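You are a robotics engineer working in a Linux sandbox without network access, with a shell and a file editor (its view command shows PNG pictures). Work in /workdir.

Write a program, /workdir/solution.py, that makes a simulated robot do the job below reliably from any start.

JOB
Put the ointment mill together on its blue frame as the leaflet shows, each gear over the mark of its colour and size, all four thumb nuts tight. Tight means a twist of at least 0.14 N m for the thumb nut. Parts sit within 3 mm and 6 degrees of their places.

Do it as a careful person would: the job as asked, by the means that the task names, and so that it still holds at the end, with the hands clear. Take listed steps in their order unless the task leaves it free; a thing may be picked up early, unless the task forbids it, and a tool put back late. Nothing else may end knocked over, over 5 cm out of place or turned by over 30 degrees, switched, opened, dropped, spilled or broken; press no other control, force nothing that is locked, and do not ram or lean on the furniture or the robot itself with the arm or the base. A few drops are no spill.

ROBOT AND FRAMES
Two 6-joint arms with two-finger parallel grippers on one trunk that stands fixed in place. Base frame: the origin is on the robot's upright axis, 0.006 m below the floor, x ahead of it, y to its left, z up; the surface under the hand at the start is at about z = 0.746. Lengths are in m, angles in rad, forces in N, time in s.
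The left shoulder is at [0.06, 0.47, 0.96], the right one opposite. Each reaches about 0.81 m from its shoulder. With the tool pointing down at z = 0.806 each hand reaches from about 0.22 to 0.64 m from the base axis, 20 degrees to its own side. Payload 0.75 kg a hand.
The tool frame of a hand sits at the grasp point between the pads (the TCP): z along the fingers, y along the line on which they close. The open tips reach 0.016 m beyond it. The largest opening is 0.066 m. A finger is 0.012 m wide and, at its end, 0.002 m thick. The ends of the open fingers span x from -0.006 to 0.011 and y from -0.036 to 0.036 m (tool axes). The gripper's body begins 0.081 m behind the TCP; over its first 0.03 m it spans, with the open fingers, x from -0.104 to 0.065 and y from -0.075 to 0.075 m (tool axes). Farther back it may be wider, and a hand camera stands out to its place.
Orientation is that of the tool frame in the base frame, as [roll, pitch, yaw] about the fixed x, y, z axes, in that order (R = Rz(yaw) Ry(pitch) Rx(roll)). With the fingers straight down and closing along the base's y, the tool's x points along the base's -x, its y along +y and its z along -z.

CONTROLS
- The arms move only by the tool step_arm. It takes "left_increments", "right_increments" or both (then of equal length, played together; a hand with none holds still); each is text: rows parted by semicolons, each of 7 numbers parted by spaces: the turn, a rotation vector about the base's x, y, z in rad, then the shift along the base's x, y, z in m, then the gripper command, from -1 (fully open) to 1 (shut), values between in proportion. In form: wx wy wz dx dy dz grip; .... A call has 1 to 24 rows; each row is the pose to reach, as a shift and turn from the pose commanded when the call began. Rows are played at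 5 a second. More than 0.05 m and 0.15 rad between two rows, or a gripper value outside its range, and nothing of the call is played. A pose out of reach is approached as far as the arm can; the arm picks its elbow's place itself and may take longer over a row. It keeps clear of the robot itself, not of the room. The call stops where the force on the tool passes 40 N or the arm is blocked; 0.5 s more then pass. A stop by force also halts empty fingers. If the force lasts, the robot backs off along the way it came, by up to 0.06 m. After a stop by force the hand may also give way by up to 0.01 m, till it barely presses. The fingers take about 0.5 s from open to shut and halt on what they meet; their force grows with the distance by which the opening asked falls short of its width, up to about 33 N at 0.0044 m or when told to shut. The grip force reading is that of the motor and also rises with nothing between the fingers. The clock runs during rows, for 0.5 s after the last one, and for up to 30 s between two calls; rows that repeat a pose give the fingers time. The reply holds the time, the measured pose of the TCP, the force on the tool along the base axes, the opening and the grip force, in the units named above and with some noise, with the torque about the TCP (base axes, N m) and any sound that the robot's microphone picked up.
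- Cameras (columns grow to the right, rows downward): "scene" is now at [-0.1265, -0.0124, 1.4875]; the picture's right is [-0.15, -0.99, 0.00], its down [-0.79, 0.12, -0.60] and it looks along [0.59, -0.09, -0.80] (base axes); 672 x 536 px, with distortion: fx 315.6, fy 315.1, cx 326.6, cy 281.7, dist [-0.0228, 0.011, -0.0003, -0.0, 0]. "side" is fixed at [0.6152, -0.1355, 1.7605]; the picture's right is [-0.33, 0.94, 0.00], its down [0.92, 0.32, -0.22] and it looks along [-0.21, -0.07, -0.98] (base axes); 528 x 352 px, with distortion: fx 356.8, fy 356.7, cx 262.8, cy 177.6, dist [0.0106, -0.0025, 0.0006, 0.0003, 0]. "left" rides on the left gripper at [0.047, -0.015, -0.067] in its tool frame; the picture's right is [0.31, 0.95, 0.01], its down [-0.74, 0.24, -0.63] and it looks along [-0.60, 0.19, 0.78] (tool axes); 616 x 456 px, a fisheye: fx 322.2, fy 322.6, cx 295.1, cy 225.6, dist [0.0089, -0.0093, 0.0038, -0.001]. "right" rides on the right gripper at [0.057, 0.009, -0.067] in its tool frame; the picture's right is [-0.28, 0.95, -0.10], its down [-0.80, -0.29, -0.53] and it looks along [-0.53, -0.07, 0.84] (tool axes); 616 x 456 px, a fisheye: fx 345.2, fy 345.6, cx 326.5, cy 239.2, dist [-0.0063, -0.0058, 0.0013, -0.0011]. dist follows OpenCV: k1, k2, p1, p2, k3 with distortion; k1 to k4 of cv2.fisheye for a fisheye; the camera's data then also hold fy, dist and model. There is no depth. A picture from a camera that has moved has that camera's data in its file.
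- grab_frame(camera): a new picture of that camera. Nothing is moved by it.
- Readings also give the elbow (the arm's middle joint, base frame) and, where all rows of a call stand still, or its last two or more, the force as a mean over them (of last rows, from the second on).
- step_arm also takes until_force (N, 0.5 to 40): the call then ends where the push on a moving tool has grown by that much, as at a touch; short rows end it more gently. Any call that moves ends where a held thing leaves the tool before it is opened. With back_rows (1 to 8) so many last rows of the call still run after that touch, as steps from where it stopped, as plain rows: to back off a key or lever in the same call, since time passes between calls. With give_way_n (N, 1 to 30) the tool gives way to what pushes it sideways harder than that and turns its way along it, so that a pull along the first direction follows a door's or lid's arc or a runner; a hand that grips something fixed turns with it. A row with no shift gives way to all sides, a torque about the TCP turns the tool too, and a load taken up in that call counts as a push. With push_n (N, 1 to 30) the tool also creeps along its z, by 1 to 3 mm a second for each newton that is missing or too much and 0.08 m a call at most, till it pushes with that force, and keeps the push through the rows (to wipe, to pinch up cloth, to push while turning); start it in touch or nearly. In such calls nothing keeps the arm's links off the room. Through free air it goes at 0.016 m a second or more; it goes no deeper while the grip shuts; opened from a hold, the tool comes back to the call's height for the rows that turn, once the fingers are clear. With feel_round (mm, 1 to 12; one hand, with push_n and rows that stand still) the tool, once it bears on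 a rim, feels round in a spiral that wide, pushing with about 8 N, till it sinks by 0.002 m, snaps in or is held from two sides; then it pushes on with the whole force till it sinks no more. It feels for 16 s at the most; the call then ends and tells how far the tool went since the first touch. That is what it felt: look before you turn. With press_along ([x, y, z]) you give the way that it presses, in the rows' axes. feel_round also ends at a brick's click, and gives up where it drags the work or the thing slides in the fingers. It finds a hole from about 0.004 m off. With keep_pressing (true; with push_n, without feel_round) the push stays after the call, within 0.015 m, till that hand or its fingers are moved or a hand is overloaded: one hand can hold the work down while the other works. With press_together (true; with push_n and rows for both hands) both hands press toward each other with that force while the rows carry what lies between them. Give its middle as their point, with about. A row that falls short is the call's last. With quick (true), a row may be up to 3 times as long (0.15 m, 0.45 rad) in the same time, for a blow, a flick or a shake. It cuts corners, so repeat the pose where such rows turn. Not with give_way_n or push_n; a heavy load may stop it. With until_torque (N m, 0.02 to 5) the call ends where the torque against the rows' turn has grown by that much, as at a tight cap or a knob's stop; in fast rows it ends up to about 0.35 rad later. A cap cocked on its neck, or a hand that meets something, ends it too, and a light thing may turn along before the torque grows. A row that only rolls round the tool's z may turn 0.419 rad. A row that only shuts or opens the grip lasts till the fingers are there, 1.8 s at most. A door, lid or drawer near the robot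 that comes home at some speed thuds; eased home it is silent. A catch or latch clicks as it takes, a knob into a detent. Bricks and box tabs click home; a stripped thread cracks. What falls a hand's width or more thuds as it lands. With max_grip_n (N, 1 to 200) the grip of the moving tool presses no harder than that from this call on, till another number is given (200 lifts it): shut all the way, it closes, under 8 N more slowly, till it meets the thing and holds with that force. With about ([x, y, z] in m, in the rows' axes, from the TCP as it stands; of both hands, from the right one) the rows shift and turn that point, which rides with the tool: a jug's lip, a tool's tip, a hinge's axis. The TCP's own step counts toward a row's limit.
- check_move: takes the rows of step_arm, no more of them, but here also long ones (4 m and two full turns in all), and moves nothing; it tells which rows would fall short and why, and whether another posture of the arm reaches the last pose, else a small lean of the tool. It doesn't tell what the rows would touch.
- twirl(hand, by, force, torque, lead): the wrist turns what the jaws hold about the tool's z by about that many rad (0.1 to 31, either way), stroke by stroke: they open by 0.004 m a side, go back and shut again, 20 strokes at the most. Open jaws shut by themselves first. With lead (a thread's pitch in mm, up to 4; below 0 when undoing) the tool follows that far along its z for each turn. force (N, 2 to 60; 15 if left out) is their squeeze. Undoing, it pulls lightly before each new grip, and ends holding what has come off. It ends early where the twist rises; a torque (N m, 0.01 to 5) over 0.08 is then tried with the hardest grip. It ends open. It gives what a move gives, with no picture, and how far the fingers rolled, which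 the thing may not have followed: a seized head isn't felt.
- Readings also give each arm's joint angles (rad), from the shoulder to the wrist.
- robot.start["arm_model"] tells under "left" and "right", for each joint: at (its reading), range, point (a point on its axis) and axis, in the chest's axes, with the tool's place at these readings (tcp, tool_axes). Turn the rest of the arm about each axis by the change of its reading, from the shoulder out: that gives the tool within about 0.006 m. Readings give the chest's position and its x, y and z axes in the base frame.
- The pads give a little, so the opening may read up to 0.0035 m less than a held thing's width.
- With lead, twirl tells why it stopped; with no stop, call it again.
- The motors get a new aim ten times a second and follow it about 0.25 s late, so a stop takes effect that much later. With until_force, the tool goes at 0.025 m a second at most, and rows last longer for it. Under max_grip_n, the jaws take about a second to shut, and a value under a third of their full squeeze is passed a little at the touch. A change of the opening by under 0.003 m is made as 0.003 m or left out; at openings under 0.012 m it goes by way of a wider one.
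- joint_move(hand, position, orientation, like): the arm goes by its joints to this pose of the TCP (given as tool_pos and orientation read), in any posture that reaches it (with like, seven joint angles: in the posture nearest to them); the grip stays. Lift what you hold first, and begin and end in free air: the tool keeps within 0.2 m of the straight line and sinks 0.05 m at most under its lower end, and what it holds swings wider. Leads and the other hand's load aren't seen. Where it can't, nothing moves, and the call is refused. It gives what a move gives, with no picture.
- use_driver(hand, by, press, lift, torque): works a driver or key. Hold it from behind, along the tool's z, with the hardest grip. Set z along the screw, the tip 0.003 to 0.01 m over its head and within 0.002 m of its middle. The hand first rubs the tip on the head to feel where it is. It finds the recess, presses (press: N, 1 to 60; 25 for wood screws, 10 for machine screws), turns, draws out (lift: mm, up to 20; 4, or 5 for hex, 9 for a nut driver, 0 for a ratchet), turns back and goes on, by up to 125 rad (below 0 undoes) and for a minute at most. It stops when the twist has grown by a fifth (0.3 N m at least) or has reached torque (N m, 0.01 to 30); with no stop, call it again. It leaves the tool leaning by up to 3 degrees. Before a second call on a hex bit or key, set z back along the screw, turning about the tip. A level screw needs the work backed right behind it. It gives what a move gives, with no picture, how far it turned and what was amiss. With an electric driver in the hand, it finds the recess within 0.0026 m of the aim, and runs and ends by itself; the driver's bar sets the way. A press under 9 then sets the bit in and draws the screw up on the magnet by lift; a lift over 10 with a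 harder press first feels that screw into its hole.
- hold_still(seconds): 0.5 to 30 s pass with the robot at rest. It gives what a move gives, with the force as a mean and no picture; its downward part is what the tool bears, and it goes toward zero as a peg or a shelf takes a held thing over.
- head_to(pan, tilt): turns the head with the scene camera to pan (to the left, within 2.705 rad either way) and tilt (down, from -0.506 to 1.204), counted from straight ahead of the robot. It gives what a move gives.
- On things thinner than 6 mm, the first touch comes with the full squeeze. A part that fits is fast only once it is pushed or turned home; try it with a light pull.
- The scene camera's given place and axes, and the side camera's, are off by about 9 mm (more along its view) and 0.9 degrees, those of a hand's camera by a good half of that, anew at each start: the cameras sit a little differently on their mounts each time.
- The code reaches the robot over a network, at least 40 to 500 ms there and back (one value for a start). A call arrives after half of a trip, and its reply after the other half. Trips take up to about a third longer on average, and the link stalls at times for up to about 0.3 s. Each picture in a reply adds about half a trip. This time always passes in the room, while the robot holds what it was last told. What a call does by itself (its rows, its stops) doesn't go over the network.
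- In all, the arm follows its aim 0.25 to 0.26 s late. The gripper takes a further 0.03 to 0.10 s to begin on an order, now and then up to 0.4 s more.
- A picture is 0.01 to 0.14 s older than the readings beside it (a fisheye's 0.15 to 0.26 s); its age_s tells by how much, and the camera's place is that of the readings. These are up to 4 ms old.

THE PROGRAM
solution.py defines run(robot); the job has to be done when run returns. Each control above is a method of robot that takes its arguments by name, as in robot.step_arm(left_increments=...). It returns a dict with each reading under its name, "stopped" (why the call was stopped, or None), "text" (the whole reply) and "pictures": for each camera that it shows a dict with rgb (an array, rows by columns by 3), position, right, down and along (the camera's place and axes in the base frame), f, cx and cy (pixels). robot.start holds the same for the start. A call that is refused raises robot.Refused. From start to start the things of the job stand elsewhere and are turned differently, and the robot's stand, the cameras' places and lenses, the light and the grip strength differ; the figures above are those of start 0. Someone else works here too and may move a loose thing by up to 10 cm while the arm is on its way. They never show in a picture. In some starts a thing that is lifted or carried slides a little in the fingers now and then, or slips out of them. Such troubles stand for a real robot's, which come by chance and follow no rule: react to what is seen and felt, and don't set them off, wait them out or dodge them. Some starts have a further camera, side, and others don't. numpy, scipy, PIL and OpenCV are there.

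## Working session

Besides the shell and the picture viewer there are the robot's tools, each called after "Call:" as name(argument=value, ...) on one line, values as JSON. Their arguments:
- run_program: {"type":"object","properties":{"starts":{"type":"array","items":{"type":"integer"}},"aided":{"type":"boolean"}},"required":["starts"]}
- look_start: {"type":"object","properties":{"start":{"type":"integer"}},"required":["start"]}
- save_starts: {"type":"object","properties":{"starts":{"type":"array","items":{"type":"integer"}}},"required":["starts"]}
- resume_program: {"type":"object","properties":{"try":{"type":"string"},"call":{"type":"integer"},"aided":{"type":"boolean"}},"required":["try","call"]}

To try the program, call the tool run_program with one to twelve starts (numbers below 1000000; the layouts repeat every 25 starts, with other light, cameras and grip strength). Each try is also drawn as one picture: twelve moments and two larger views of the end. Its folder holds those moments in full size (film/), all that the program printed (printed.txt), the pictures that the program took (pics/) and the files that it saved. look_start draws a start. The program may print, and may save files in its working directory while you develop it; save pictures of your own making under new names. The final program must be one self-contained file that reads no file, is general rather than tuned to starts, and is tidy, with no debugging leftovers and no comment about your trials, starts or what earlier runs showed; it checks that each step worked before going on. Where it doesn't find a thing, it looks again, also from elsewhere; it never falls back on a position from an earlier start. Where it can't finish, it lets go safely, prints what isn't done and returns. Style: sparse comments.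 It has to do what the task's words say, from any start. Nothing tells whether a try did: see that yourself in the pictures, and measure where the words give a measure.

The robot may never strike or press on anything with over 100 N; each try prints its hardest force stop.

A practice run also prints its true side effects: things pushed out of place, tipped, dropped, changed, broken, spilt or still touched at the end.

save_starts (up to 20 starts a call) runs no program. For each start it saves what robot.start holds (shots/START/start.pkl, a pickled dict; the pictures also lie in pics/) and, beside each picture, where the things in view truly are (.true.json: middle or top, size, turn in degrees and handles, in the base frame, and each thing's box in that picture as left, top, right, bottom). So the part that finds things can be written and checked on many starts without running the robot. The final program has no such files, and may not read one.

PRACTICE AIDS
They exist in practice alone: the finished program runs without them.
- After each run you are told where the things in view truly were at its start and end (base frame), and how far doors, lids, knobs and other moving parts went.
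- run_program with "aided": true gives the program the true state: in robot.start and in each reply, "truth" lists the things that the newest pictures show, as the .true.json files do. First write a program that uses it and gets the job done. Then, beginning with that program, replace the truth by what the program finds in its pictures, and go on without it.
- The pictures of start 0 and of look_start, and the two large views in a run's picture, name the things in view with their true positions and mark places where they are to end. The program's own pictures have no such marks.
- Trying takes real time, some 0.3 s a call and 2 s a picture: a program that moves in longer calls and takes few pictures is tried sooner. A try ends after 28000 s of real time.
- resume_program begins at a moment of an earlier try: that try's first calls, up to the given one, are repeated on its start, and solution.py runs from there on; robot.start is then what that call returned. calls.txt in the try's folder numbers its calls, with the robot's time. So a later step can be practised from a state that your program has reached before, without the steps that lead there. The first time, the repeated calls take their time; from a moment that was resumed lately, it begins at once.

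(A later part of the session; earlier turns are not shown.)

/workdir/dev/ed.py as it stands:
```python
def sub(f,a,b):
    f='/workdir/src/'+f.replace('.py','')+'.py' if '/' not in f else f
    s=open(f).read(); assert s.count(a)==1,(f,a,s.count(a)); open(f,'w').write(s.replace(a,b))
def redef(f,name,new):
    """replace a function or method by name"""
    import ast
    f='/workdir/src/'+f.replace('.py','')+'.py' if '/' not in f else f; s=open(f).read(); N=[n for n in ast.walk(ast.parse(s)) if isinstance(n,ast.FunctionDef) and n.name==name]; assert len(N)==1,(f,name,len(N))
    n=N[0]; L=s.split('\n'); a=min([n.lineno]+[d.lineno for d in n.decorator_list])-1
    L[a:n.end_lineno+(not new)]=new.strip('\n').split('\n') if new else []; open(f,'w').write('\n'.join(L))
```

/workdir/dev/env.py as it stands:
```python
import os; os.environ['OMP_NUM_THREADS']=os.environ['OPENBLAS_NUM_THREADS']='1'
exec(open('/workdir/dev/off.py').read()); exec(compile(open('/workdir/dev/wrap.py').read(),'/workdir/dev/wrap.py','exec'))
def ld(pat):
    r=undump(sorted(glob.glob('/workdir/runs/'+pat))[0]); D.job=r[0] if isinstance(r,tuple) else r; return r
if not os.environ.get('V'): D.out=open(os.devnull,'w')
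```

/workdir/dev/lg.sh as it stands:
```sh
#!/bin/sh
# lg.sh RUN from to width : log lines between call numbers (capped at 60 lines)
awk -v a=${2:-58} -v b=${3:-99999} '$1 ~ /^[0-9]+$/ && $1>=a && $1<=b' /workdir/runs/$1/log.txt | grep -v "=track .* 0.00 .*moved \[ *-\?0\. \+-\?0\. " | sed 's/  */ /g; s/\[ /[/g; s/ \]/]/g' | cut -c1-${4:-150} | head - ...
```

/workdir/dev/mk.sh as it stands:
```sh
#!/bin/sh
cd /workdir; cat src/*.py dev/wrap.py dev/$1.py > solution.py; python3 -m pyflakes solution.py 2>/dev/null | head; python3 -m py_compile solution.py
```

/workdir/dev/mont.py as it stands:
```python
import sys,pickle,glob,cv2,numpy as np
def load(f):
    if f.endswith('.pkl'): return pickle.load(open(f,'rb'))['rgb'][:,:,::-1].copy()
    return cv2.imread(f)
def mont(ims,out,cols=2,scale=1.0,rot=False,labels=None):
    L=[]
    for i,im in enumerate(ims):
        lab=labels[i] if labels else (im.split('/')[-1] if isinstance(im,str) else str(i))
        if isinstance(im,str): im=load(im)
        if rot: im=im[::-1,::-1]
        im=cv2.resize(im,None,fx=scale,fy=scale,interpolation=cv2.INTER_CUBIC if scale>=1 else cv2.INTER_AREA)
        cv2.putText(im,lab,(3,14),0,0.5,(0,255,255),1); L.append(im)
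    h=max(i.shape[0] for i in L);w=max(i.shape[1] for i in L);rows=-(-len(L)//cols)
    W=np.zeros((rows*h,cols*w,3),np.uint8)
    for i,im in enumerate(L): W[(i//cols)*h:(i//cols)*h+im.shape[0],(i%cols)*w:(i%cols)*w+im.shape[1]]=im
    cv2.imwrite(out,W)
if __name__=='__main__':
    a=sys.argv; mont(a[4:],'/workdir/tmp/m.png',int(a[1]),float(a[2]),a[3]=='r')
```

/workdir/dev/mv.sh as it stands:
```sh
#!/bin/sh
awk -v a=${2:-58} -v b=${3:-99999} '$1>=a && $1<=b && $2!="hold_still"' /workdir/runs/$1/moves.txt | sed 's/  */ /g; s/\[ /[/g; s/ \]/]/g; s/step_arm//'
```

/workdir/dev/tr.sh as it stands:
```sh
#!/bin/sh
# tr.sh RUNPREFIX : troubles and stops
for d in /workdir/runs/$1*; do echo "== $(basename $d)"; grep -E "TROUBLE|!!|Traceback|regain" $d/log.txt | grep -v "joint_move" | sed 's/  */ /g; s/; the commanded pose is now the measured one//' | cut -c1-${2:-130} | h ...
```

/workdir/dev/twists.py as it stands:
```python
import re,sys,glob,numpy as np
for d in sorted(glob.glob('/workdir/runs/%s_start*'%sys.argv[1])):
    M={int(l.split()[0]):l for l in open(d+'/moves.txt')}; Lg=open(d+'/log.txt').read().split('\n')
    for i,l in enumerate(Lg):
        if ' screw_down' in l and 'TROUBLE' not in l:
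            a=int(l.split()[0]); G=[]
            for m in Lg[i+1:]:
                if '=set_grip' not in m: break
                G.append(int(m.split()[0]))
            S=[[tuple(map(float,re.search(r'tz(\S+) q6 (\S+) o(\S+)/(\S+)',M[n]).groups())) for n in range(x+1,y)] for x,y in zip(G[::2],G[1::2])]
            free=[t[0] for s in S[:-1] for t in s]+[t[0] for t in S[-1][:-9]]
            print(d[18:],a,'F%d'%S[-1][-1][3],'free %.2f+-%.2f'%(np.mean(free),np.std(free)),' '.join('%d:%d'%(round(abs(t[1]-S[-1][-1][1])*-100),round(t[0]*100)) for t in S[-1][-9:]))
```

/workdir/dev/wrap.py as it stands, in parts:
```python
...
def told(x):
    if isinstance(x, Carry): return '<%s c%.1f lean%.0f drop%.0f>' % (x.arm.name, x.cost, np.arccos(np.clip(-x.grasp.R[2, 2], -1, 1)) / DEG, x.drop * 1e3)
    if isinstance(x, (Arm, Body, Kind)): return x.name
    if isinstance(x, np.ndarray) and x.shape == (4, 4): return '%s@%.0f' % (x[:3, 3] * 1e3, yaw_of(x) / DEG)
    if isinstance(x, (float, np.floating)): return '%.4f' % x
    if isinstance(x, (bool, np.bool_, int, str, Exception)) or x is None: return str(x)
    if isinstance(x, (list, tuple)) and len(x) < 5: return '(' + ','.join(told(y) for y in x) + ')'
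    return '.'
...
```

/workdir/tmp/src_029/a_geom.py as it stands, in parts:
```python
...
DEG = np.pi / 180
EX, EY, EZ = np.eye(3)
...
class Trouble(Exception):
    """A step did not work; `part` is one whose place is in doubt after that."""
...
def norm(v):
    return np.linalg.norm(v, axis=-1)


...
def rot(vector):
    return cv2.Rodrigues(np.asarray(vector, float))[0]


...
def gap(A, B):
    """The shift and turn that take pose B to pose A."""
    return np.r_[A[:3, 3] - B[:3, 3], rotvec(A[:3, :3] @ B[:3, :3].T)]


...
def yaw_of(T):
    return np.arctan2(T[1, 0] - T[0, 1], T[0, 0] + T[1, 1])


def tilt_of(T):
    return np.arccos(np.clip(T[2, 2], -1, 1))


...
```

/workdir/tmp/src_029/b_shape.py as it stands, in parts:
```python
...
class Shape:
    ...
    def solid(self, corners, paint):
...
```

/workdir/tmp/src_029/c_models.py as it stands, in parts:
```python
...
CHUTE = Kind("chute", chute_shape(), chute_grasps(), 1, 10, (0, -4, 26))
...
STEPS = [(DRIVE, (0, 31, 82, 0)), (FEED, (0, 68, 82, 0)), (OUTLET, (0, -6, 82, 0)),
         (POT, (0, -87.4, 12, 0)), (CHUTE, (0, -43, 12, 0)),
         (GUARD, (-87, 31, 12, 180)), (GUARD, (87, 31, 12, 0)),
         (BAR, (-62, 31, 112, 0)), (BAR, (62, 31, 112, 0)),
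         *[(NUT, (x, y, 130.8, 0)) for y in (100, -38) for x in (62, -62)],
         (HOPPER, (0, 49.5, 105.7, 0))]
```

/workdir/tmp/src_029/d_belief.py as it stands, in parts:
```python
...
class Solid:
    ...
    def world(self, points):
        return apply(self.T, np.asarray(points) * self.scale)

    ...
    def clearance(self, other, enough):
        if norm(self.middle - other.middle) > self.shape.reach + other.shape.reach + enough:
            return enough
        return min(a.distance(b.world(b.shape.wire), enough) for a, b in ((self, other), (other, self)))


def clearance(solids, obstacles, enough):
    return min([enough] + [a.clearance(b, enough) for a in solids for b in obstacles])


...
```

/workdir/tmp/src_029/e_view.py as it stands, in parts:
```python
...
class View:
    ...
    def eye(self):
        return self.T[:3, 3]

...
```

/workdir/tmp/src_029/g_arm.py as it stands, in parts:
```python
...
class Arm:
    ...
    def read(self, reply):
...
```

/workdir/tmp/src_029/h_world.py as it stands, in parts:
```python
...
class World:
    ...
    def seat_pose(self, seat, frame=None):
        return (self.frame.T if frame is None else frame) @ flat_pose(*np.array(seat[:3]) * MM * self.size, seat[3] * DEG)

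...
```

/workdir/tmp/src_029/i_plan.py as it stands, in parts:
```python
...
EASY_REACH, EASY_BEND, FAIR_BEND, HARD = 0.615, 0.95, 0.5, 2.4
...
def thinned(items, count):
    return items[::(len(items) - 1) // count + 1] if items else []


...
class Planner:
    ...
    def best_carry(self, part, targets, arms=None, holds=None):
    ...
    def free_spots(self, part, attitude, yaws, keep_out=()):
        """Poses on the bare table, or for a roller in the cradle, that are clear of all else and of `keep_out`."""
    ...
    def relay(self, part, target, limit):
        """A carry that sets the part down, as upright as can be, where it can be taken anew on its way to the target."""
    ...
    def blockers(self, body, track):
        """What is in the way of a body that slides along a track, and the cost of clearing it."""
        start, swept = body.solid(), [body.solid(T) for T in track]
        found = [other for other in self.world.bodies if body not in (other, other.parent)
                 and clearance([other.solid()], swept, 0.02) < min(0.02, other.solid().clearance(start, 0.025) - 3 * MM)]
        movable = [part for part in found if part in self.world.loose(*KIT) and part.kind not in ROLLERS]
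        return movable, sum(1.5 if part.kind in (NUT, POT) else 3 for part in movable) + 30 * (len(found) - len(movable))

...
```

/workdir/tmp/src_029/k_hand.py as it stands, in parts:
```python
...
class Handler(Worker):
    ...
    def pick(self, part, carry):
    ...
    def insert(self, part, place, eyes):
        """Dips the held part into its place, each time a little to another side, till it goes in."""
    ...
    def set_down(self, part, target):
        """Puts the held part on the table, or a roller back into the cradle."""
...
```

```bash
cd /workdir && ls runs/029_start224/ov | tail -22 | tr '\n' ' '; python3 dev/mont.py 2 0.6 n runs/029_start224/ov/0118_* runs/029_start224/ov/0122_* runs/029_start224/ov/0128_* runs/029_start224/ov/0131_*; dev/lg.sh 029_start224 100 127 150 30 | grep -v settle; grep -n "=find\|frame_track\|ferry" runs/029_start224/log.txt | tail -22 | cut -c1-150 | head -12
```

```text
0045_right.jpg 0049_right.jpg 0052_right.jpg 0055_right.jpg 0058_right.jpg 0062_left.jpg 0067_left.jpg 0076_left.jpg 0079_left.jpg 0091_left.jpg 0094_left.jpg 0097_left.jpg 0115_left.jpg 0118_right.jpg 0122_right.jpg 0125_right.jpg 0128_right.jpg 0131_left.jpg 0134_left.jpg 0144_left.jpg 0147_left.jpg 0159_left.jpg  105 200 =set_grip left 0.00 33.50
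 112 213 =set_grip left 43.51 43.40
 115 216 =follow cradle True ['0.77/417'] [1. -3.3 0. 0. -0. -1.3]
 115 216 =best_carry drive roller <left c0.2 lean17 drop0>
 115 216 =best_carry feed roller <left c0.2 lean12 drop0>
 115 216 =best_carry outlet roller <left c0.1 lean10 drop0>
 115 216 bring_frame
 115 216 =frame_track (.,(chute,pot))
 115 216 =best_carry chute <right c0.0 lean1 drop0>
 115 216 =ferry chute <right c0.0 lean1 drop0>
 115 216 put_aside chute <right c0.0 lean1 drop0>
 115 216 pick chute <right c0.0 lean1 drop0>
 115 216 reach_for chute <right c0.0 lean1 drop0>
 116 224 =travel right [371.4 -125. 855.2]@43 [-5.3 -3.6 2.7 -1. 0.8 0.2]
 118 225 TROUBLE sight the chute is not where it was
 118 225 recover the chute is not where it was
 118 225 let_go left
 119 228 let_go right
 119 228 regain chute
 119 228 search_table chute
 120 230 =travel right [308.2 -144.4 935.6]@30 [0.1 -0.4 -4.3 -1.4 0.9 0.2]
 123 235 =travel right [159.9 -186.1 948.5]@112 [0.3 -2.2 -0.6 -1.1 0.5 -0.2]
 126 242 =travel right [326.6 -297.1 956.6]@-7 [-4.4 -1.5 0.4 -0.5 0.6 0.2]
110:  59   111  =find thumb nut [409.8  98.7 733.2]@-0 [321.6  88.7 733.2]@-0 [450.2 114.6 733.2]@0 [350.1 168.6 733.2]@-0
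116:  59   111  =find hopper [ 324.7 -265.1  733.3]@117
123:  59   111  =find pot [328.6  22.9 733.2]@0
131:  59   111  =find clamp bar [ 481.4 -321.6  733.1]@-80 [ 580.9 -272.1  733.2]@-98
143:  59   111  =frame_track (.,(chute,pot))
167:  59   111   =ferry thumb nut <left c0.0 lean0 drop0>
212: 115   216  =frame_track (.,(chute,pot))
214: 115   216  =ferry chute <right c0.0 lean1 drop0>
282: 128   244    =find chute [327.5 -20.  741.1]@47
285: 128   244  =frame_track (.,(pot,chute))
287: 128   244  =ferry pot <left c0.0 lean0 drop0>
328: 159   312  =ferry chute None
```

View /workdir/tmp/m.png

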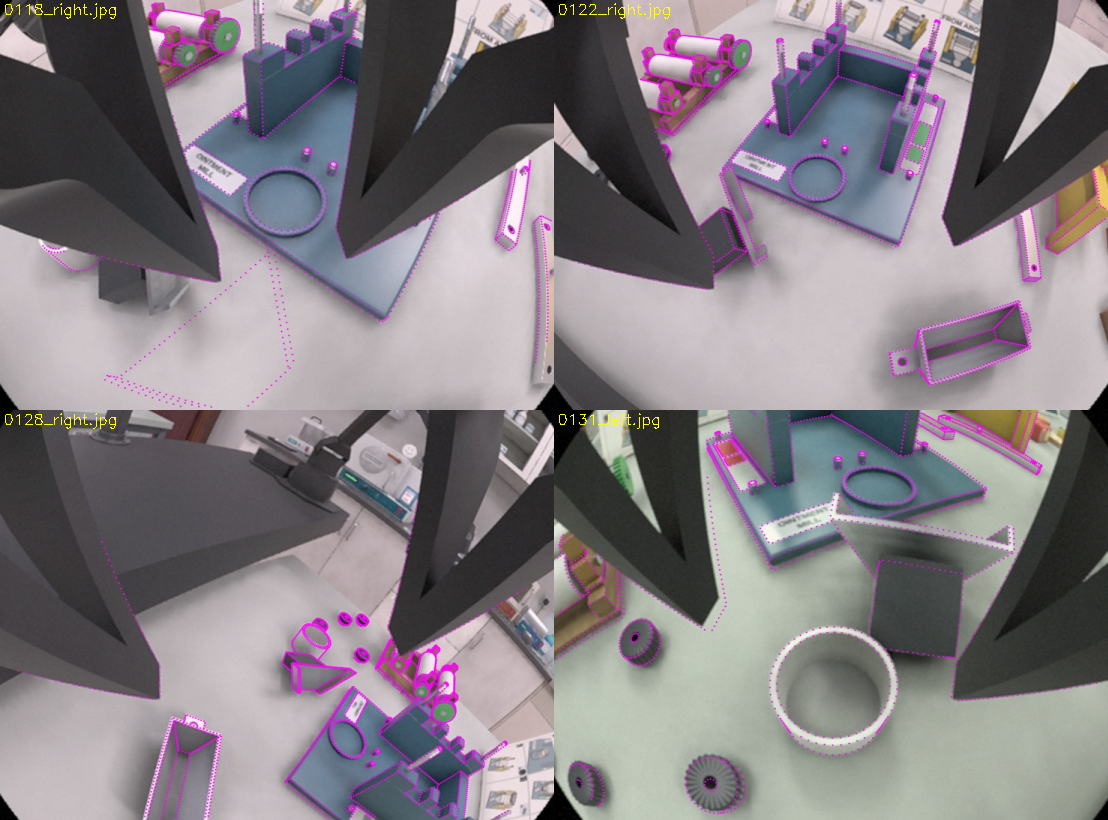

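```bash
cd /workdir && cat > tmp/ed2.py <<'E'
import sys; sys.path.insert(0,'/workdir/dev')
from ed import sub, redef
redef('i_plan','ferry','''
    def takes(self, part):
        """The holds by which the part can be had as it lies."""
        return [grasp for grasp in part.holds if self.best_carry(part, [part.T], holds=[grasp])]

    def ferry(self, part, keep_out, arms=None, holds=None):
        """A carry that sets the part down nearby, upright if it can, well clear of the last of the solids in `keep_out`."""
        def cost(T):
            near = norm(gap(T, part.T) * (1, 1, 0, 0, 0, 0.05))
            return near - 3 * part.solid(T).clearance(keep_out[-1], 0.07) + 3 * max(0, T[0, 3] - 0.48)

        yaw = yaw_of(part.T)
        ways = [(np.eye(3), [yaw], np.inf), (np.eye(3), ALL_YAWS, np.inf)]
        if part.toppled:
            holds = holds or self.takes(part)
            ways = [(np.eye(3), ALL_YAWS, 2 * HARD), (rot(-EZ * yaw) @ part.T[:3, :3], [yaw], np.inf)]
        for attitude, yaws, limit in ways:
            for T in thinned(sorted(self.free_spots(part, attitude, yaws, keep_out), key=cost)[:120], 60):
                carry = self.best_carry(part, [T], arms, holds)
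                if carry and carry.cost < limit:
                    return carry
        return None
''')
sub('i_plan','''        takes = [grasp for grasp in part.holds if self.best_carry(part, [part.T], holds=[grasp])]
        stops, options = [], []
''','''        takes, stops, options = self.takes(part), [], []
''')
sub('i_plan','np.arange(21) * 16 / 21 * np.pi), 70)','ALL_YAWS), 70)')
sub('i_plan','''0.615, 0.95, 0.5, 2.4
''','''0.615, 0.95, 0.5, 2.4
ALL_YAWS = np.arange(21) * 16 / 21 * np.pi
''')
redef('l_job','put_aside','''
    def put_aside(self, part, carry):
        self.pick(part, carry)
        self.set_down(part, carry.target)
''')
redef('l_job','clear_way','''
    def clear_way(self, body, track, blockers):
        keep_out = [self.world.cradle.solid(self.world.cradle_home), self.world.frame.solid(self.frame_way[-1])]
        for part in blockers[:]:
            carry = self.plan.ferry(part, keep_out + [body.solid(T) for T in track])
            if carry:
                self.put_aside(part, carry)
                blockers.remove(part)
        if blockers:
            raise Trouble(f"there is no way to move the {blockers[0].name}", blockers[0])
''')
sub('l_job','arms=[arm], holds=[part.carry.grasp])','[arm], [part.carry.grasp])')
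E
python3 tmp/ed2.py; cat > tmp/t.py <<'E'
exec(open('/workdir/dev/env.py').read())
job,a,k=ld('029_start224/st/0159_ferry*'); t=time.time(); p=a[0]
print(tilt_of(p.T)/DEG,len(job.plan.takes(p)),time.time()-t)
c=job.plan.ferry(*a); print(told(c),told(c.target),tilt_of(c.target)/DEG,time.time()-t)
S=job.world.seat_pose(dict(STEPS)[CHUTE],job.frame_way[-1])
c=job.plan.relay(p,S,np.inf); print(told(c),told(c.target),tilt_of(c.target)/DEG,time.time()-t)
E
python3 tmp/t.py; ls runs/029_start224/*.pkl; cat dev/fakefall.py | head -60
```

```text
62.99657252226099 20 0.18788456916809082
<right c3.4 lean69 drop0> [ 244.5 -299.9  733.2]@-51 0.0 1.7193129062652588
<right c2.4 lean66 drop0> [ 242.5 -428.6  733.2]@-154 8.537736462515939e-07 5.774186611175537
runs/029_start224/ck_0115_bring_rollers.pkl
runs/029_start224/end.pkl
# dry run of the recovery planning: every kind in every attitude
import sys; A=sys.argv; sys.argv=A[:1]; __name__='x'; exec(open('/workdir/dev/fake.py').read())
for n in eval(A[1]):
    job=fake(n); w=job.world; rng=np.random.default_rng(n); job.bring_rollers(); job.bring_frame(); D.out=open('/workdir/tmp/fake%d.txt'%n,'w')
    pa=job.put_aside; log=[]
    def put(part,c):
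        log.append('%s%.0f>%.0f'%(c.arm.name[0],c.cost,tilt_of(c.target)/DEG) if c else 'none'); pa(part,c)
    def regain(p):
        if tilt_of(p.T)<46*DEG and p.kind is not NUT:
            T=turned(p.T,swing(p.T[:3,2],EZ),p.T[:3,3]); p.hang(w.table,T if p.kind in ROLLERS else flat_pose(*T[:2,3],w.height,yaw_of(T)))
    job.regain=regain; job.put_aside=put; done=set()
    for k,seat in STEPS:
        if k in ROLLERS and len(w.loose(*ROLLERS))==1: job.return_cradle()
        p=w.loose(k)[0]; T0=p.T
        if len(w.loose(k))==1 and (len(A)<3 or k.name in A[2]):
            for att in k.attitudes[1:]:
                if rng.random()>(.25 if k in ROLLERS else 1): continue
                for i in range(2000):
                    T=flat_pose(*T0[:2,3]+rng.normal(0,.03+i*1e-4,2),0,yaw_of(T0)+rng.normal(0,.4) if k.turns<3 else rng.uniform(0,7))@w.rest(k,att,.018*(k in ROLLERS))
                    if job.plan.free_space([p.solid(T)],w.solids(p,w.cradle),.003)>=.003: break
                p.hang(w.table,T); p.seat=None; log.clear(); t=time.time(); t0=D.t
                try: job.install(k,seat); r='ok c%.1f'%p.carry.cost
                except Trouble as e: r='FAIL '+str(e)
                for a in job.arms: a.load=None
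                print(n,k.name,round(tilt_of(T)/DEG),np.rint(T[:2,3]*1e3),'up',round(np.arctan2(T[1,2],T[0,2])/DEG),log,r,'cpu',round(time.time()-t),flush=True)
        p.hang(w.frame,w.seat_pose(seat)); p.seat=seat
```

```bash
cd /workdir && ls runs/029_start225 | grep -v ck_; python3 dev/twists.py 029 | cut -c1-150 | tail -30; dev/lg.sh 029_start225 272 290 170 24; dev/mv.sh 029_start225 277 283 | cut -c1-200
```

```text
calls.txt
end.pkl
film
film.png
log.txt
moves.txt
ov
pics
printed.txt
raw
solution.py
st
start218 770 F22 free 0.02+-0.04 -30:24 -19:16 -9:15 0:33
start218 888 F22 free 0.02+-0.02 -256:3 -216:3 -176:2 -136:2 -96:4 -57:4 -18:23 -9:26 0:27
start218 1007 F22 free 0.05+-0.04 -227:-4 -188:0 -147:-4 -108:6 -68:5 -29:22 -19:20 -8:15 0:29
start218 1119 F22 free 0.03+-0.03 -287:8 -246:2 -206:4 -167:5 -127:6 -87:6 -47:12 -11:41 0:39
start219 714 F23 free 0.04+-0.04 -19:19 -9:29 0:44
start219 832 F23 free 0.04+-0.04 -38:27 -28:18 -17:15 -8:26 0:47
start219 999 F23 free 0.06+-0.04 -287:3 -248:8 -208:5 -168:4 -127:4 -88:10 -48:9 -9:25 0:30
start219 1104 F23 free 0.03+-0.03 -228:2 -188:2 -148:3 -108:4 -68:8 -29:14 -19:17 -10:23 0:29
start220 948 F33 free 0.01+-0.03 -314:1 -274:6 -234:3 -194:3 -154:4 -114:-2 -74:-3 -35:12 0:56
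start220 1074 F33 free 0.03+-0.02 -257:6 -217:4 -178:4 -137:4 -97:-2 -57:9 -20:26 -9:26 0:34
start220 1207 F33 free 0.01+-0.05 -227:2 -187:0 -147:0 -107:7 -67:-4 -29:17 -19:21 -9:20 0:32
start220 1320 F33 free 0.03+-0.03 -258:0 -218:6 -178:9 -138:7 -98:3 -58:1 -21:30 -9:9 0:26
start221 677 F30 free 0.03+-0.03 -286:5 -246:6 -206:1 -166:5 -126:3 -86:6 -47:10 -9:25 0:44
start221 798 F30 free 0.03+-0.04 -258:9 -218:4 -178:8 -139:9 -98:0 -58:6 -19:17 -10:32 0:26
start221 918 F30 free 0.06+-0.03 -227:6 -187:-2 -147:6 -108:9 -67:1 -29:17 -19:18 -10:22 0:25
start221 1032 F31 free 0.07+-0.04 -288:1 -248:2 -208:7 -168:4 -128:6 -88:9 -48:12 -9:21 0:30
start222 696 F33 free 0.05+-0.03 -97:1 -58:9 -18:13 -10:30 0:39
start222 814 F33 free 0.04+-0.03 -57:4 -19:13 -10:23 0:30
start222 931 F33 free 0.05+-0.05 -68:9 -29:14 -19:19 -10:26 0:27
start222 1049 F33 free 0.03+-0.02 -58:3 -19:18 -10:28 0:26
start223 715 F23 free 0.04+-0.02 -287:3 -247:0 -208:2 -168:5 -128:2 -88:5 -49:12 -11:33 0:34
start223 825 F23 free 0.03+-0.03 -255:-5 -215:1 -175:9 -134:0 -94:-2 -55:6 -17:27 -7:27 0:40
start223 936 F23 free 0.02+-0.04 -288:4 -248:6 -208:-6 -168:5 -128:4 -88:2 -49:10 -11:22 0:30
start223 1038 F23 free 0.02+-0.03 -287:-2 -247:6 -207:5 -167:5 -127:3 -87:7 -48:7 -10:31 0:35
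start225 799 F27 free 0.03+-0.03 -217:6 -177:7 -137:5 -97:4 -57:8 -19:20 -9:24 0:31
start225 898 F27 free 0.04+-0.02 -247:6 -207:4 -167:7 -127:4 -87:0 -48:12 -9:22 0:30
start225 1002 F27 free 0.01+-0.03 -256:10 -216:-2 -176:2 -136:4 -96:7 -57:5 -18:24 -9:28 0:47
start225 1115 F27 free 0.04+-0.02 -246:-2 -206:1 -166:2 -126:3 -86:5 -46:8 -9:28 0:48
 272 420 =set_grip right 0.00 3.10
 280 437 !! step_arm stopped in row 6 (left hand): the force on the tool passed its limit at 40 N (the readings are from after the stop); the commanded pose is now the me
 286 446 =set_grip left 31.52 31.50
 288 450 =set_grip right 31.52 31.90
277  l [294.4 -42. 847.9] F[19.4 -28. -3.5] tz-0.29 q6 1.75 o3.8/27 r [287.3 -148.6 855.5] F[6.2 17.8 -3.2] tz-0.12 q6 1.58 o2.0/28 d[-3. 0.3 27.2 -22.1 5.2 0.3 1000.] d[-0.2 -0. 28.8 -10.9 2.9 -0. 10
278  l [273.1 -37.1 848.5] F[19.7 -28.8 -6.1] tz-0.25 q6 1.77 o3.8/27 r [271.7 -143.8 856.4] F[2.4 18.7 -8.] tz-0.20 q6 1.58 o2.2/27 d[-2.8 0.2 35. -23.7 5.2 0.3 1000.] d[-0.2 -0.1 36.4 -12.3 4. -0. 1
279  l [260.4 -35.3 848.8] F[20.4 -32. -7.8] tz-0.41 q6 1.81 o3.6/27 r [263.9 -142.3 857.5] F[-5.5 13.9 -8.7] tz-0.25 q6 1.54 o2.2/28 d[-0.8 -0.5 46.7 -13.4 2.2 0.1 1000.] d[-0.3 -0.3 47.1 -2.4 1.6 -0
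280  l [260.2 -35.6 848.7] F[2.3 -6.4 -0.1] tz-0.34 q6 1.81 o3.6/27 r [263.8 -141.3 856.3] F[-2.6 -3.3 2.8] tz-0.15 q6 1.50 o2.0/27 d[-0.1 0. -0. -0.7 0.2 0. 1000.] d[-0.9 -0.3 -0.2 5.5 -0.1 -9.1 1000
281  l [260.5 -32.1 848.6] F[4.2 -12.5 -7.4] tz0.07 q6 1.82 o3.6/27 r [262.5 -138.2 856.] F[-2.1 0.3 7.2] tz0.19 q6 1.50 o1.8/27 d[2.8 -0.6 -46.4 -0.1 1.4 11.7 1000.] d[0.1 0.2 -48.1 5.5 -1.1 -2.2 100
282  l [260.3 -32.5 849.1] F[-2.2 4. -0.2] tz-0.21 q6 1.78 o3.6/27 r [262.5 -138.6 855.9] F[-8. 1.7 2.7] tz-0.18 q6 1.50 o1.8/27 d[-2.3 0.8 -1.1 -0.7 -2.7 -8.7 1000.] d[-0.1 -0.1 0. 6.9 -4.2 -0. 1000.
283  l [260.4 -32.6 849.1] F[-5.4 12.6 0.6] tz0.18 q6 1.80 o3.6/27 r [262.5 -138.6 855.8] F[-12.1 3. 0.3] tz-0.29 q6 1.49 o1.8/27 d[0.5 -0.2 0.2 -0.4 -2. -0.1 1000.] d[-0.1 -0.1 0. 6.9 -3.8 -0. 1000.]
```

```bash
cd /workdir && (timeout 500 python3 dev/fake.py "[24,5]" 2>&1 | tail -8 | cut -c1-200); dev/mk.sh s1; rm -rf tmp/src_030; cp -r src tmp/src_030
```

```text
24 [6, 6] [305. -40. 730.]@-90 ['chute', 'pot'] [304.1 -41.2 730. ]@-91 [-90.8  61.1] gap 65 [] sim 862 cpu 50
5 [6, 6] [305. -30. 749.]@-90 ['pot'] [304.1 -29.2 749. ]@-90 [0. 0.] gap 90 [] sim 785 cpu 44
```

Call:
run_program(starts=[224,226,227,228,230,231,232,233], aided=false)

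```text
start 224: the program ran to its end; ended at 1894 s after 1237 calls; force stops 0; side effects: none; picture: runs/030_start224/film.png
truly, at the start (base frame, m): mill frame middle [0.52, -0.096, 0.794], turned -95.0 degrees; drive roller middle [0.687, 0.115, 0.768], turned -94.0 degrees; feed roller middle [0.569, 0.13, 0.768], turned -94.0 degrees; outlet roller middle [0.628, 0.112, 0.77], turned -94.0 degrees; clamp bar middle [0.582, -0.271, 0.74], turned -98.0 degrees; gear guard middle [0.527, -0.373, 0.788], turned -94.0 degrees; clamp bar middle [0.481, -0.32, 0.74], turned -79.0 degrees; gear guard middle [0.614, -0.421, 0.788], turned 107.0 degrees; hopper middle [0.323, -0.264, 0.75], turned -63.0 degrees; outlet chute middle [0.332, -0.123, 0.765], turned -12.0 degrees; catch pot middle [0.326, 0.025, 0.745], turned -107.0 degrees; thumb nut middle [0.408, 0.1, 0.738], turned -169.0 degrees; thumb nut middle [0.348, 0.169, 0.738], turned -160.0 degrees; thumb nut middle [0.32, 0.09, 0.738], turned 145.0 degrees; thumb nut middle [0.448, 0.116, 0.738], turned 162.0 degrees; epidermis block middle [0.383, -0.496, 0.739], turned -56.0 degrees
truly, at the end (base frame, m): mill frame middle [0.306, -0.04, 0.794], turned -90.0 degrees; drive roller middle [0.336, -0.04, 0.813], turned -90.0 degrees; feed roller middle [0.371, -0.032, 0.812], turned -90.0 degrees; outlet roller middle [0.3, -0.046, 0.814], turned -90.0 degrees; clamp bar middle [0.336, -0.099, 0.848], turned -90.0 degrees; gear guard middle [0.336, -0.123, 0.8], turned -90.0 degrees; clamp bar middle [0.336, 0.02, 0.848], turned -90.0 degrees; gear guard middle [0.336, 0.043, 0.8], turned 90.0 degrees; hopper middle [0.354, -0.039, 0.852], turned -90.0 degrees; outlet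 chute middle [0.259, -0.04, 0.777], turned -91.0 degrees; catch pot middle [0.222, -0.04, 0.757], turned 63.0 degrees; thumb nut middle [0.402, -0.099, 0.857], turned 133.0 degrees; thumb nut middle [0.269, -0.099, 0.857], turned -11.0 degrees; thumb nut middle [0.269, 0.02, 0.857], turned -97.0 degrees; thumb nut middle [0.402, 0.02, 0.857], turned -51.0 degrees; epidermis block middle [0.383, -0.496, 0.739], turned -56.0 degrees
The mill is together and its four thumb nuts are tight.
calls 1237 wall 2508 cpu 205 MB 517

start 226: the program ran to its end; ended at 1615 s after 1198 calls; force stops 2, the hardest at 40 N; side effects: none; picture: runs/030_start226/film.png
truly, at the start (base frame, m): mill frame middle [0.504, -0.148, 0.799], turned -98.0 degrees; drive roller middle [0.674, 0.094, 0.774], turned -102.0 degrees; feed roller middle [0.563, 0.125, 0.774], turned -102.0 degrees; outlet roller middle [0.617, 0.099, 0.776], turned -102.0 degrees; clamp bar middle [0.598, -0.314, 0.747], turned -82.0 degrees; gear guard middle [0.545, -0.446, 0.793], turned -100.0 degrees; clamp bar middle [0.613, -0.38, 0.747], turned -77.0 degrees; gear guard middle [0.592, -0.518, 0.793], turned 73.0 degrees; hopper middle [0.283, -0.289, 0.757], turned -87.0 degrees; outlet chute middle [0.438, -0.338, 0.771], turned 9.0 degrees; catch pot middle [0.357, -0.073, 0.752], turned -90.0 degrees; thumb nut middle [0.392, 0.158, 0.745], turned 166.0 degrees; thumb nut middle [0.338, 0.069, 0.745], turned -143.0 degrees; thumb nut middle [0.397, 0.096, 0.745], turned 167.0 degrees; thumb nut middle [0.421, 0.04, 0.745], turned 140.0 degrees; epidermis block middle [0.372, -0.532, 0.746], turned -111.0 degrees
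truly, at the end (base frame, m): mill frame middle [0.308, -0.079, 0.799], turned -93.0 degrees; drive roller middle [0.336, -0.081, 0.817], turned -93.0 degrees; feed roller middle [0.371, -0.074, 0.816], turned -93.0 degrees; outlet roller middle [0.302, -0.086, 0.819], turned -93.0 degrees; clamp bar middle [0.334, -0.137, 0.851], turned -93.0 degrees; gear guard middle [0.333, -0.16, 0.804], turned -93.0 degrees; clamp bar middle [0.34, -0.022, 0.851], turned -93.0 degrees; gear guard middle [0.341, 0.0, 0.804], turned 87.0 degrees; hopper middle [0.354, -0.08, 0.855], turned -93.0 degrees; outlet chute middle [0.263, -0.076, 0.782], turned -93.0 degrees; catch pot middle [0.228, -0.075, 0.763], turned -163.0 degrees; thumb nut middle [0.27, -0.134, 0.86], turned -134.0 degrees; thumb nut middle [0.276, -0.02, 0.86], turned -163.0 degrees; thumb nut middle [0.403, -0.026, 0.86], turned 89.0 degrees; thumb nut middle [0.397, -0.141, 0.86], turned 91.0 degrees; epidermis block middle [0.372, -0.532, 0.746], turned -111.0 degrees
The mill is together and its four thumb nuts are tight.
calls 1198 wall 2194 cpu 203 MB 511

start 227: the program ran to its end; ended at 1776 s after 1288 calls; force stops 0; side effects: none; picture: runs/030_start227/film.png
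truly, at the start (base frame, m): mill frame middle [0.608, -0.068, 0.796], turned -88.0 degrees; drive roller middle [0.692, 0.149, 0.771], turned 91.0 degrees; feed roller middle [0.576, 0.154, 0.77], turned -89.0 degrees; outlet roller middle [0.634, 0.141, 0.772], turned -90.0 degrees; clamp bar middle [0.58, -0.22, 0.743], turned -88.0 degrees; gear guard middle [0.576, -0.305, 0.79], turned -101.0 degrees; clamp bar middle [0.508, -0.255, 0.743], turned -89.0 degrees; gear guard middle [0.67, -0.391, 0.79], turned 84.0 degrees; hopper middle [0.381, -0.259, 0.753], turned -88.0 degrees; outlet chute middle [0.383, -0.141, 0.767], turned -10.0 degrees; catch pot middle [0.477, 0.152, 0.748], turned -104.0 degrees; thumb nut middle [0.315, 0.213, 0.741], turned -168.0 degrees; thumb nut middle [0.454, 0.239, 0.741], turned 148.0 degrees; thumb nut middle [0.391, 0.127, 0.741], turned -160.0 degrees; thumb nut middle [0.512, 0.224, 0.741], turned 155.0 degrees; epidermis block middle [0.442, -0.447, 0.742], turned -94.0 degrees
truly, at the end (base frame, m): mill frame middle [0.304, -0.03, 0.796], turned -91.0 degrees; drive roller middle [0.333, -0.032, 0.814], turned -91.0 degrees; feed roller middle [0.367, -0.023, 0.813], turned -91.0 degrees; outlet roller middle [0.298, -0.038, 0.815], turned -91.0 degrees; clamp bar middle [0.334, 0.028, 0.848], turned -91.0 degrees; gear guard middle [0.332, -0.111, 0.801], turned -91.0 degrees; clamp bar middle [0.333, -0.088, 0.848], turned -91.0 degrees; gear guard middle [0.334, 0.051, 0.801], turned 89.0 degrees; hopper middle [0.351, -0.03, 0.852], turned -91.0 degrees; outlet chute middle [0.259, -0.03, 0.779], turned -93.0 degrees; catch pot middle [0.223, -0.03, 0.759], turned 104.0 degrees; thumb nut middle [0.269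, 0.028, 0.857], turned 159.0 degrees; thumb nut middle [0.397, -0.089, 0.857], turned -64.0 degrees; thumb nut middle [0.268, -0.088, 0.857], turned 169.0 degrees; thumb nut middle [0.398, 0.027, 0.857], turned 87.0 degrees; epidermis block middle [0.442, -0.447, 0.742], turned -94.0 degrees
The mill is together and its four thumb nuts are tight.
calls 1288 wall 2395 cpu 188 MB 474

start 228: the program ran to its end; ended at 2090 s after 1352 calls; force stops 1, the hardest at 40 N; side effects: none; picture: runs/030_start228/film.png
truly, at the start (base frame, m): mill frame middle [0.58, -0.146, 0.799], turned -97.0 degrees; drive roller middle [0.693, 0.117, 0.773], turned -80.0 degrees; feed roller middle [0.575, 0.104, 0.773], turned -80.0 degrees; outlet roller middle [0.636, 0.1, 0.775], turned -80.0 degrees; clamp bar middle [0.491, -0.27, 0.745], turned -105.0 degrees; gear guard middle [0.597, -0.386, 0.792], turned -86.0 degrees; clamp bar middle [0.596, -0.325, 0.745], turned -80.0 degrees; gear guard middle [0.611, -0.467, 0.792], turned 93.0 degrees; hopper middle [0.402, -0.365, 0.755], turned -103.0 degrees; outlet chute middle [0.321, -0.236, 0.77], turned -37.0 degrees; catch pot middle [0.392, 0.035, 0.75], turned -85.0 degrees; thumb nut middle [0.377, 0.149, 0.743], turned 155.0 degrees; thumb nut middle [0.422, 0.219, 0.743], turned 155.0 degrees; thumb nut middle [0.468, 0.177, 0.743], turned 151.0 degrees; thumb nut middle [0.439, 0.103, 0.743], turned 144.0 degrees; roller cradle middle [0.635, 0.107, 0.749], turned -80.0 degrees
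truly, at the end (base frame, m): mill frame middle [0.3, -0.033, 0.799], turned -93.0 degrees; drive roller middle [0.329, -0.035, 0.817], turned -93.0 degrees; feed roller middle [0.364, -0.029, 0.816], turned -93.0 degrees; outlet roller middle [0.293, -0.04, 0.819], turned -93.0 degrees; clamp bar middle [0.333, 0.025, 0.851], turned -93.0 degrees; gear guard middle [0.325, -0.116, 0.804], turned -93.0 degrees; clamp bar middle [0.326, -0.093, 0.851], turned -93.0 degrees; gear guard middle [0.334, 0.048, 0.804], turned 87.0 degrees; hopper middle [0.347, -0.035, 0.856], turned -93.0 degrees; outlet chute middle [0.253, -0.03, 0.781], turned -94.0 degrees; catch pot middle [0.217, -0.029, 0.762], turned 142.0 degrees; thumb nut middle [0.398, 0.021, 0.861], turned -29.0 degrees; thumb nut middle [0.391, -0.097, 0.861], turned 120.0 degrees; thumb nut middle [0.26, -0.089, 0.861], turned -73.0 degrees; thumb nut middle [0.267, 0.028, 0.861], turned -27.0 degrees; epidermis block middle [0.384, -0.495, 0.744], turned -90.0 degrees
The mill is together and its four thumb nuts are tight.
calls 1352 wall 2715 cpu 236 MB 479

start 230: the program ran to its end; ended at 1553 s after 1143 calls; force stops 0; side effects: none; picture: runs/030_start230/film.png
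truly, at the start (base frame, m): mill frame middle [0.517, -0.033, 0.812], turned -86.0 degrees; drive roller middle [0.626, 0.208, 0.787], turned -93.0 degrees; feed roller middle [0.511, 0.22, 0.786], turned -93.0 degrees; outlet roller middle [0.568, 0.204, 0.789], turned -93.0 degrees; clamp bar middle [0.578, -0.191, 0.759], turned -94.0 degrees; gear guard middle [0.6, -0.292, 0.806], turned -85.0 degrees; clamp bar middle [0.609, -0.247, 0.759], turned -91.0 degrees; gear guard middle [0.653, -0.345, 0.806], turned 89.0 degrees; hopper middle [0.391, -0.27, 0.769], turned -70.0 degrees; outlet chute middle [0.447, -0.195, 0.783], turned 16.0 degrees; catch pot middle [0.347, 0.069, 0.764], turned -73.0 degrees; thumb nut middle [0.363, 0.315, 0.757], turned 168.0 degrees; thumb nut middle [0.416, 0.285, 0.757], turned 156.0 degrees; thumb nut middle [0.323, 0.153, 0.757], turned -137.0 degrees; thumb nut middle [0.394, 0.125, 0.757], turned -160.0 degrees; roller cradle middle [0.568, 0.211, 0.763], turned -93.0 degrees
truly, at the end (base frame, m): mill frame middle [0.295, -0.033, 0.812], turned -89.0 degrees; drive roller middle [0.324, -0.034, 0.829], turned -89.0 degrees; feed roller middle [0.359, -0.025, 0.829], turned -89.0 degrees; outlet roller middle [0.29, -0.041, 0.831], turned -89.0 degrees; clamp bar middle [0.326, -0.09, 0.863], turned -89.0 degrees; gear guard middle [0.326, -0.114, 0.817], turned -89.0 degrees; clamp bar middle [0.324, 0.025, 0.863], turned -89.0 degrees; gear guard middle [0.323, 0.048, 0.817], turned 91.0 degrees; hopper middle [0.342, -0.032, 0.868], turned -89.0 degrees; outlet chute middle [0.25, -0.034, 0.795], turned -87.0 degrees; catch pot middle [0.215, -0.036, 0.776], turned -21.0 degrees; thumb nut middle [0.259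, 0.024, 0.873], turned -60.0 degrees; thumb nut middle [0.389, -0.089, 0.873], turned 146.0 degrees; thumb nut middle [0.387, 0.026, 0.873], turned 47.0 degrees; thumb nut middle [0.261, -0.092, 0.873], turned 51.0 degrees; epidermis block middle [0.432, -0.429, 0.759], turned -95.0 degrees
The mill is together and its four thumb nuts are tight.
calls 1143 wall 2186 cpu 182 MB 501

start 231: the program ran to its end; ended at 2455 s after 1450 calls; force stops 0; side effects: om nut11 on the floor; picture: runs/030_start231/film.png
truly, at the start (base frame, m): mill frame middle [0.56, -0.125, 0.802], turned -90.0 degrees; drive roller middle [0.662, 0.08, 0.777], turned -91.0 degrees; feed roller middle [0.547, 0.09, 0.777], turned -91.0 degrees; outlet roller middle [0.604, 0.075, 0.779], turned -91.0 degrees; clamp bar middle [0.612, -0.276, 0.75], turned -76.0 degrees; gear guard middle [0.577, -0.392, 0.796], turned -72.0 degrees; clamp bar middle [0.598, -0.326, 0.75], turned -80.0 degrees; gear guard middle [0.595, -0.449, 0.796], turned 101.0 degrees; hopper middle [0.405, -0.365, 0.759], turned -123.0 degrees; outlet chute middle [0.375, -0.233, 0.774], turned 2.0 degrees; catch pot middle [0.388, -0.031, 0.755], turned -93.0 degrees; thumb nut middle [0.521, 0.202, 0.747], turned 152.0 degrees; thumb nut middle [0.35, 0.125, 0.747], turned 175.0 degrees; thumb nut middle [0.405, 0.064, 0.747], turned 171.0 degrees; thumb nut middle [0.468, 0.12, 0.747], turned 174.0 degrees; roller cradle middle [0.604, 0.082, 0.753], turned -91.0 degrees
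truly, at the end (base frame, m): mill frame middle [0.312, -0.091, 0.802], turned -90.0 degrees; drive roller middle [0.341, -0.092, 0.82], turned -90.0 degrees; feed roller middle [0.375, -0.085, 0.819], turned -90.0 degrees; outlet roller middle [0.306, -0.097, 0.822], turned -90.0 degrees; clamp bar middle [0.341, -0.148, 0.854], turned -90.0 degrees; gear guard middle [0.341, -0.172, 0.807], turned -90.0 degrees; clamp bar middle [0.341, -0.033, 0.854], turned -90.0 degrees; gear guard middle [0.341, -0.011, 0.807], turned 90.0 degrees; hopper middle [0.405, -0.365, 0.759], turned -123.0 degrees; outlet chute middle [0.267, -0.091, 0.785], turned -90.0 degrees; catch pot middle [0.231, -0.092, 0.766], turned 97.0 degrees; thumb nut middle [0.277, -0.149, 0.863], turned -27.0 degrees; thumb nut middle [0.405, -0.149, 0.863], turned -98.0 degrees; thumb nut middle [0.405, -0.034, 0.863], turned -33.0 degrees; thumb nut middle [0.412, 0.277, 0.007], turned -91.0 degrees; epidermis block middle [0.498, -0.522, 0.749], turned -121.0 degrees
Giving up: a thumb nut is not to be found.
Not done: fit the thumb nut, fit the hopper.
calls 1450 wall 3060 cpu 550 MB 1108

start 232: the program ran to its end; ended at 1637 s after 1207 calls; force stops 0; side effects: none; picture: runs/030_start232/film.png
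truly, at the start (base frame, m): mill frame middle [0.518, -0.072, 0.813], turned -94.0 degrees; drive roller middle [0.652, 0.138, 0.787], turned -81.0 degrees; feed roller middle [0.533, 0.125, 0.786], turned -81.0 degrees; outlet roller middle [0.594, 0.121, 0.789], turned -81.0 degrees; clamp bar middle [0.587, -0.205, 0.759], turned -87.0 degrees; gear guard middle [0.555, -0.356, 0.807], turned -96.0 degrees; clamp bar middle [0.589, -0.313, 0.759], turned -94.0 degrees; gear guard middle [0.602, -0.405, 0.807], turned 97.0 degrees; hopper middle [0.33, -0.367, 0.769], turned -92.0 degrees; outlet chute middle [0.386, -0.229, 0.784], turned 4.0 degrees; catch pot middle [0.362, -0.028, 0.764], turned -141.0 degrees; thumb nut middle [0.364, 0.178, 0.756], turned -154.0 degrees; thumb nut middle [0.388, 0.264, 0.756], turned 154.0 degrees; thumb nut middle [0.404, 0.169, 0.756], turned -171.0 degrees; thumb nut middle [0.473, 0.086, 0.756], turned 172.0 degrees; roller cradle middle [0.593, 0.128, 0.762], turned -81.0 degrees
truly, at the end (base frame, m): mill frame middle [0.309, -0.034, 0.813], turned -90.0 degrees; drive roller middle [0.34, -0.035, 0.831], turned -90.0 degrees; feed roller middle [0.375, -0.027, 0.831], turned -90.0 degrees; outlet roller middle [0.304, -0.042, 0.833], turned -90.0 degrees; clamp bar middle [0.34, -0.093, 0.866], turned -90.0 degrees; gear guard middle [0.339, -0.117, 0.818], turned -90.0 degrees; clamp bar middle [0.34, 0.027, 0.866], turned -90.0 degrees; gear guard middle [0.34, 0.05, 0.818], turned 90.0 degrees; hopper middle [0.358, -0.033, 0.871], turned -90.0 degrees; outlet chute middle [0.263, -0.034, 0.795], turned -90.0 degrees; catch pot middle [0.226, -0.034, 0.775], turned -97.0 degrees; thumb nut middle [0.406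, 0.026, 0.876], turned 45.0 degrees; thumb nut middle [0.406, -0.094, 0.876], turned 174.0 degrees; thumb nut middle [0.273, 0.026, 0.876], turned 36.0 degrees; thumb nut middle [0.273, -0.093, 0.876], turned 54.0 degrees; epidermis block middle [0.414, -0.435, 0.757], turned -49.0 degrees
The mill is together and its four thumb nuts are tight.
calls 1207 wall 2246 cpu 193 MB 527

start 233: the program ran to its end; ended at 1892 s after 1144 calls; force stops 0; side effects: none; picture: runs/030_start233/film.png
truly, at the start (base frame, m): mill frame middle [0.483, -0.031, 0.811], turned -98.0 degrees; drive roller middle [0.649, 0.214, 0.784], turned -92.0 degrees; feed roller middle [0.525, 0.225, 0.783], turned -92.0 degrees; outlet roller middle [0.587, 0.208, 0.786], turned -92.0 degrees; clamp bar middle [0.602, -0.177, 0.754], turned -86.0 degrees; gear guard middle [0.608, -0.284, 0.804], turned -76.0 degrees; clamp bar middle [0.59, -0.224, 0.754], turned -85.0 degrees; gear guard middle [0.693, -0.355, 0.804], turned 82.0 degrees; hopper middle [0.428, -0.301, 0.765], turned -123.0 degrees; outlet chute middle [0.451, -0.199, 0.78], turned 4.0 degrees; catch pot middle [0.427, 0.135, 0.76], turned -55.0 degrees; thumb nut middle [0.355, 0.286, 0.752], turned -156.0 degrees; thumb nut middle [0.358, 0.174, 0.752], turned 169.0 degrees; thumb nut middle [0.321, 0.119, 0.752], turned 175.0 degrees; thumb nut middle [0.415, 0.239, 0.752], turned -151.0 degrees; epidermis block middle [0.403, -0.434, 0.752], turned -59.0 degrees
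truly, at the end (base frame, m): mill frame middle [0.325, -0.031, 0.811], turned -86.0 degrees; drive roller middle [0.356, -0.029, 0.83], turned -86.0 degrees; feed roller middle [0.392, -0.018, 0.829], turned -86.0 degrees; outlet roller middle [0.32, -0.04, 0.832], turned -86.0 degrees; clamp bar middle [0.361, -0.09, 0.866], turned -86.0 degrees; gear guard middle [0.362, -0.115, 0.816], turned -86.0 degrees; clamp bar middle [0.351, 0.034, 0.866], turned -86.0 degrees; gear guard middle [0.349, 0.059, 0.816], turned 94.0 degrees; hopper middle [0.428, -0.301, 0.765], turned -123.0 degrees; outlet chute middle [0.276, -0.034, 0.792], turned -85.0 degrees; catch pot middle [0.239, -0.038, 0.772], turned 19.0 degrees; thumb nut middle [0.42, 0.039, 0.876], turned 46.0 degrees; thumb nut middle [0.498, 0.012, 0.756], turned 58.0 degrees; thumb nut middle [0.291, -0.095, 0.876], turned -143.0 degrees; thumb nut middle [0.429, -0.085, 0.876], turned 72.0 degrees; epidermis block middle [0.403, -0.434, 0.752], turned -59.0 degrees
Giving up: the thumb nut is out of reach.
Not done: fit the thumb nut, fit the hopper.
calls 1144 wall 2464 cpu 378 MB 533
```

```bash
cd /workdir; dev/tr.sh 030 170 70
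```

```text
== 030_start224
 386 612 TROUBLE sight the pot is not where it was
 386 612 regain pot
 493 773 TROUBLE sight the guard lies another way round
 544 852 TROUBLE sight the guard lies another way round
== 030_start226
 179 281 !! step_arm stopped in row 6 (left hand): the force on the tool passed its limit at 40 N (the readings are from after the stop)
 183 288 !! step_arm stopped in row 5 (left hand): the force on the tool passed its limit at 40 N (the readings are from after the stop)
 790 1042 TROUBLE sight the thumb nut is not where it was
 790 1042 regain thumb nut
1028 1372 TROUBLE sight the thumb nut is not where it was
1029 1374 regain thumb nut
== 030_start227
== 030_start228
 226 369 !! step_arm stopped in row 5 (left hand): the force on the tool passed its limit at 40 N (the readings are from after the stop)
 691 1044 !! step_arm stopped in row 5 (right hand): the held thing left the tool
 691 1044 TROUBLE travel the clamp bar is not where it was
 693 1048 regain clamp bar
 811 1236 TROUBLE sight the clamp bar lies another way round
== 030_start230
== 030_start231
 117 196 !! step_arm heard: thud
 118 198 !! step_arm heard: thud
 120 199 TROUBLE sight the thumb nut is not where it was
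 120 199 regain thumb nut
== 030_start232
== 030_start233
 730 1005 !! step_arm heard: thud
 732 1010 TROUBLE screw_down the thumb nut is not where it was
 734 1016 regain thumb nut
 992 1435 TROUBLE sight the thumb nut is not where it was
 993 1440 regain thumb nut
1004 1464 TROUBLE install the thumb nut is out of reach
1004 1464 regain thumb nut
1014 1494 TROUBLE install the thumb nut is out of reach
1014 1494 regain thumb nut
1043 1566 TROUBLE install the thumb nut is out of reach
1043 1566 regain thumb nut
1053 1602 TROUBLE install the thumb nut is out of reach
1053 1602 regain thumb nut
1063 1632 TROUBLE install the thumb nut is out of reach
1063 1632 regain thumb nut
1073 1662 TROUBLE install the thumb nut is out of reach
1073 1662 regain thumb nut
1083 1692 TROUBLE install the thumb nut is out of reach
1083 1692 regain thumb nut
1093 1722 TROUBLE install the thumb nut is out of reach
1093 1722 regain thumb nut
1103 1753 TROUBLE install the thumb nut is out of reach
1103 1753 regain thumb nut
1113 1784 TROUBLE install the thumb nut is out of reach
1113 1784 regain thumb nut
1123 1814 TROUBLE install the thumb nut is out of reach
1123 1814 regain thumb nut
1133 1844 TROUBLE install the thumb nut is out of reach
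1133 1844 regain thumb nut
1143 1875 TROUBLE install the thumb nut is out of reach
```

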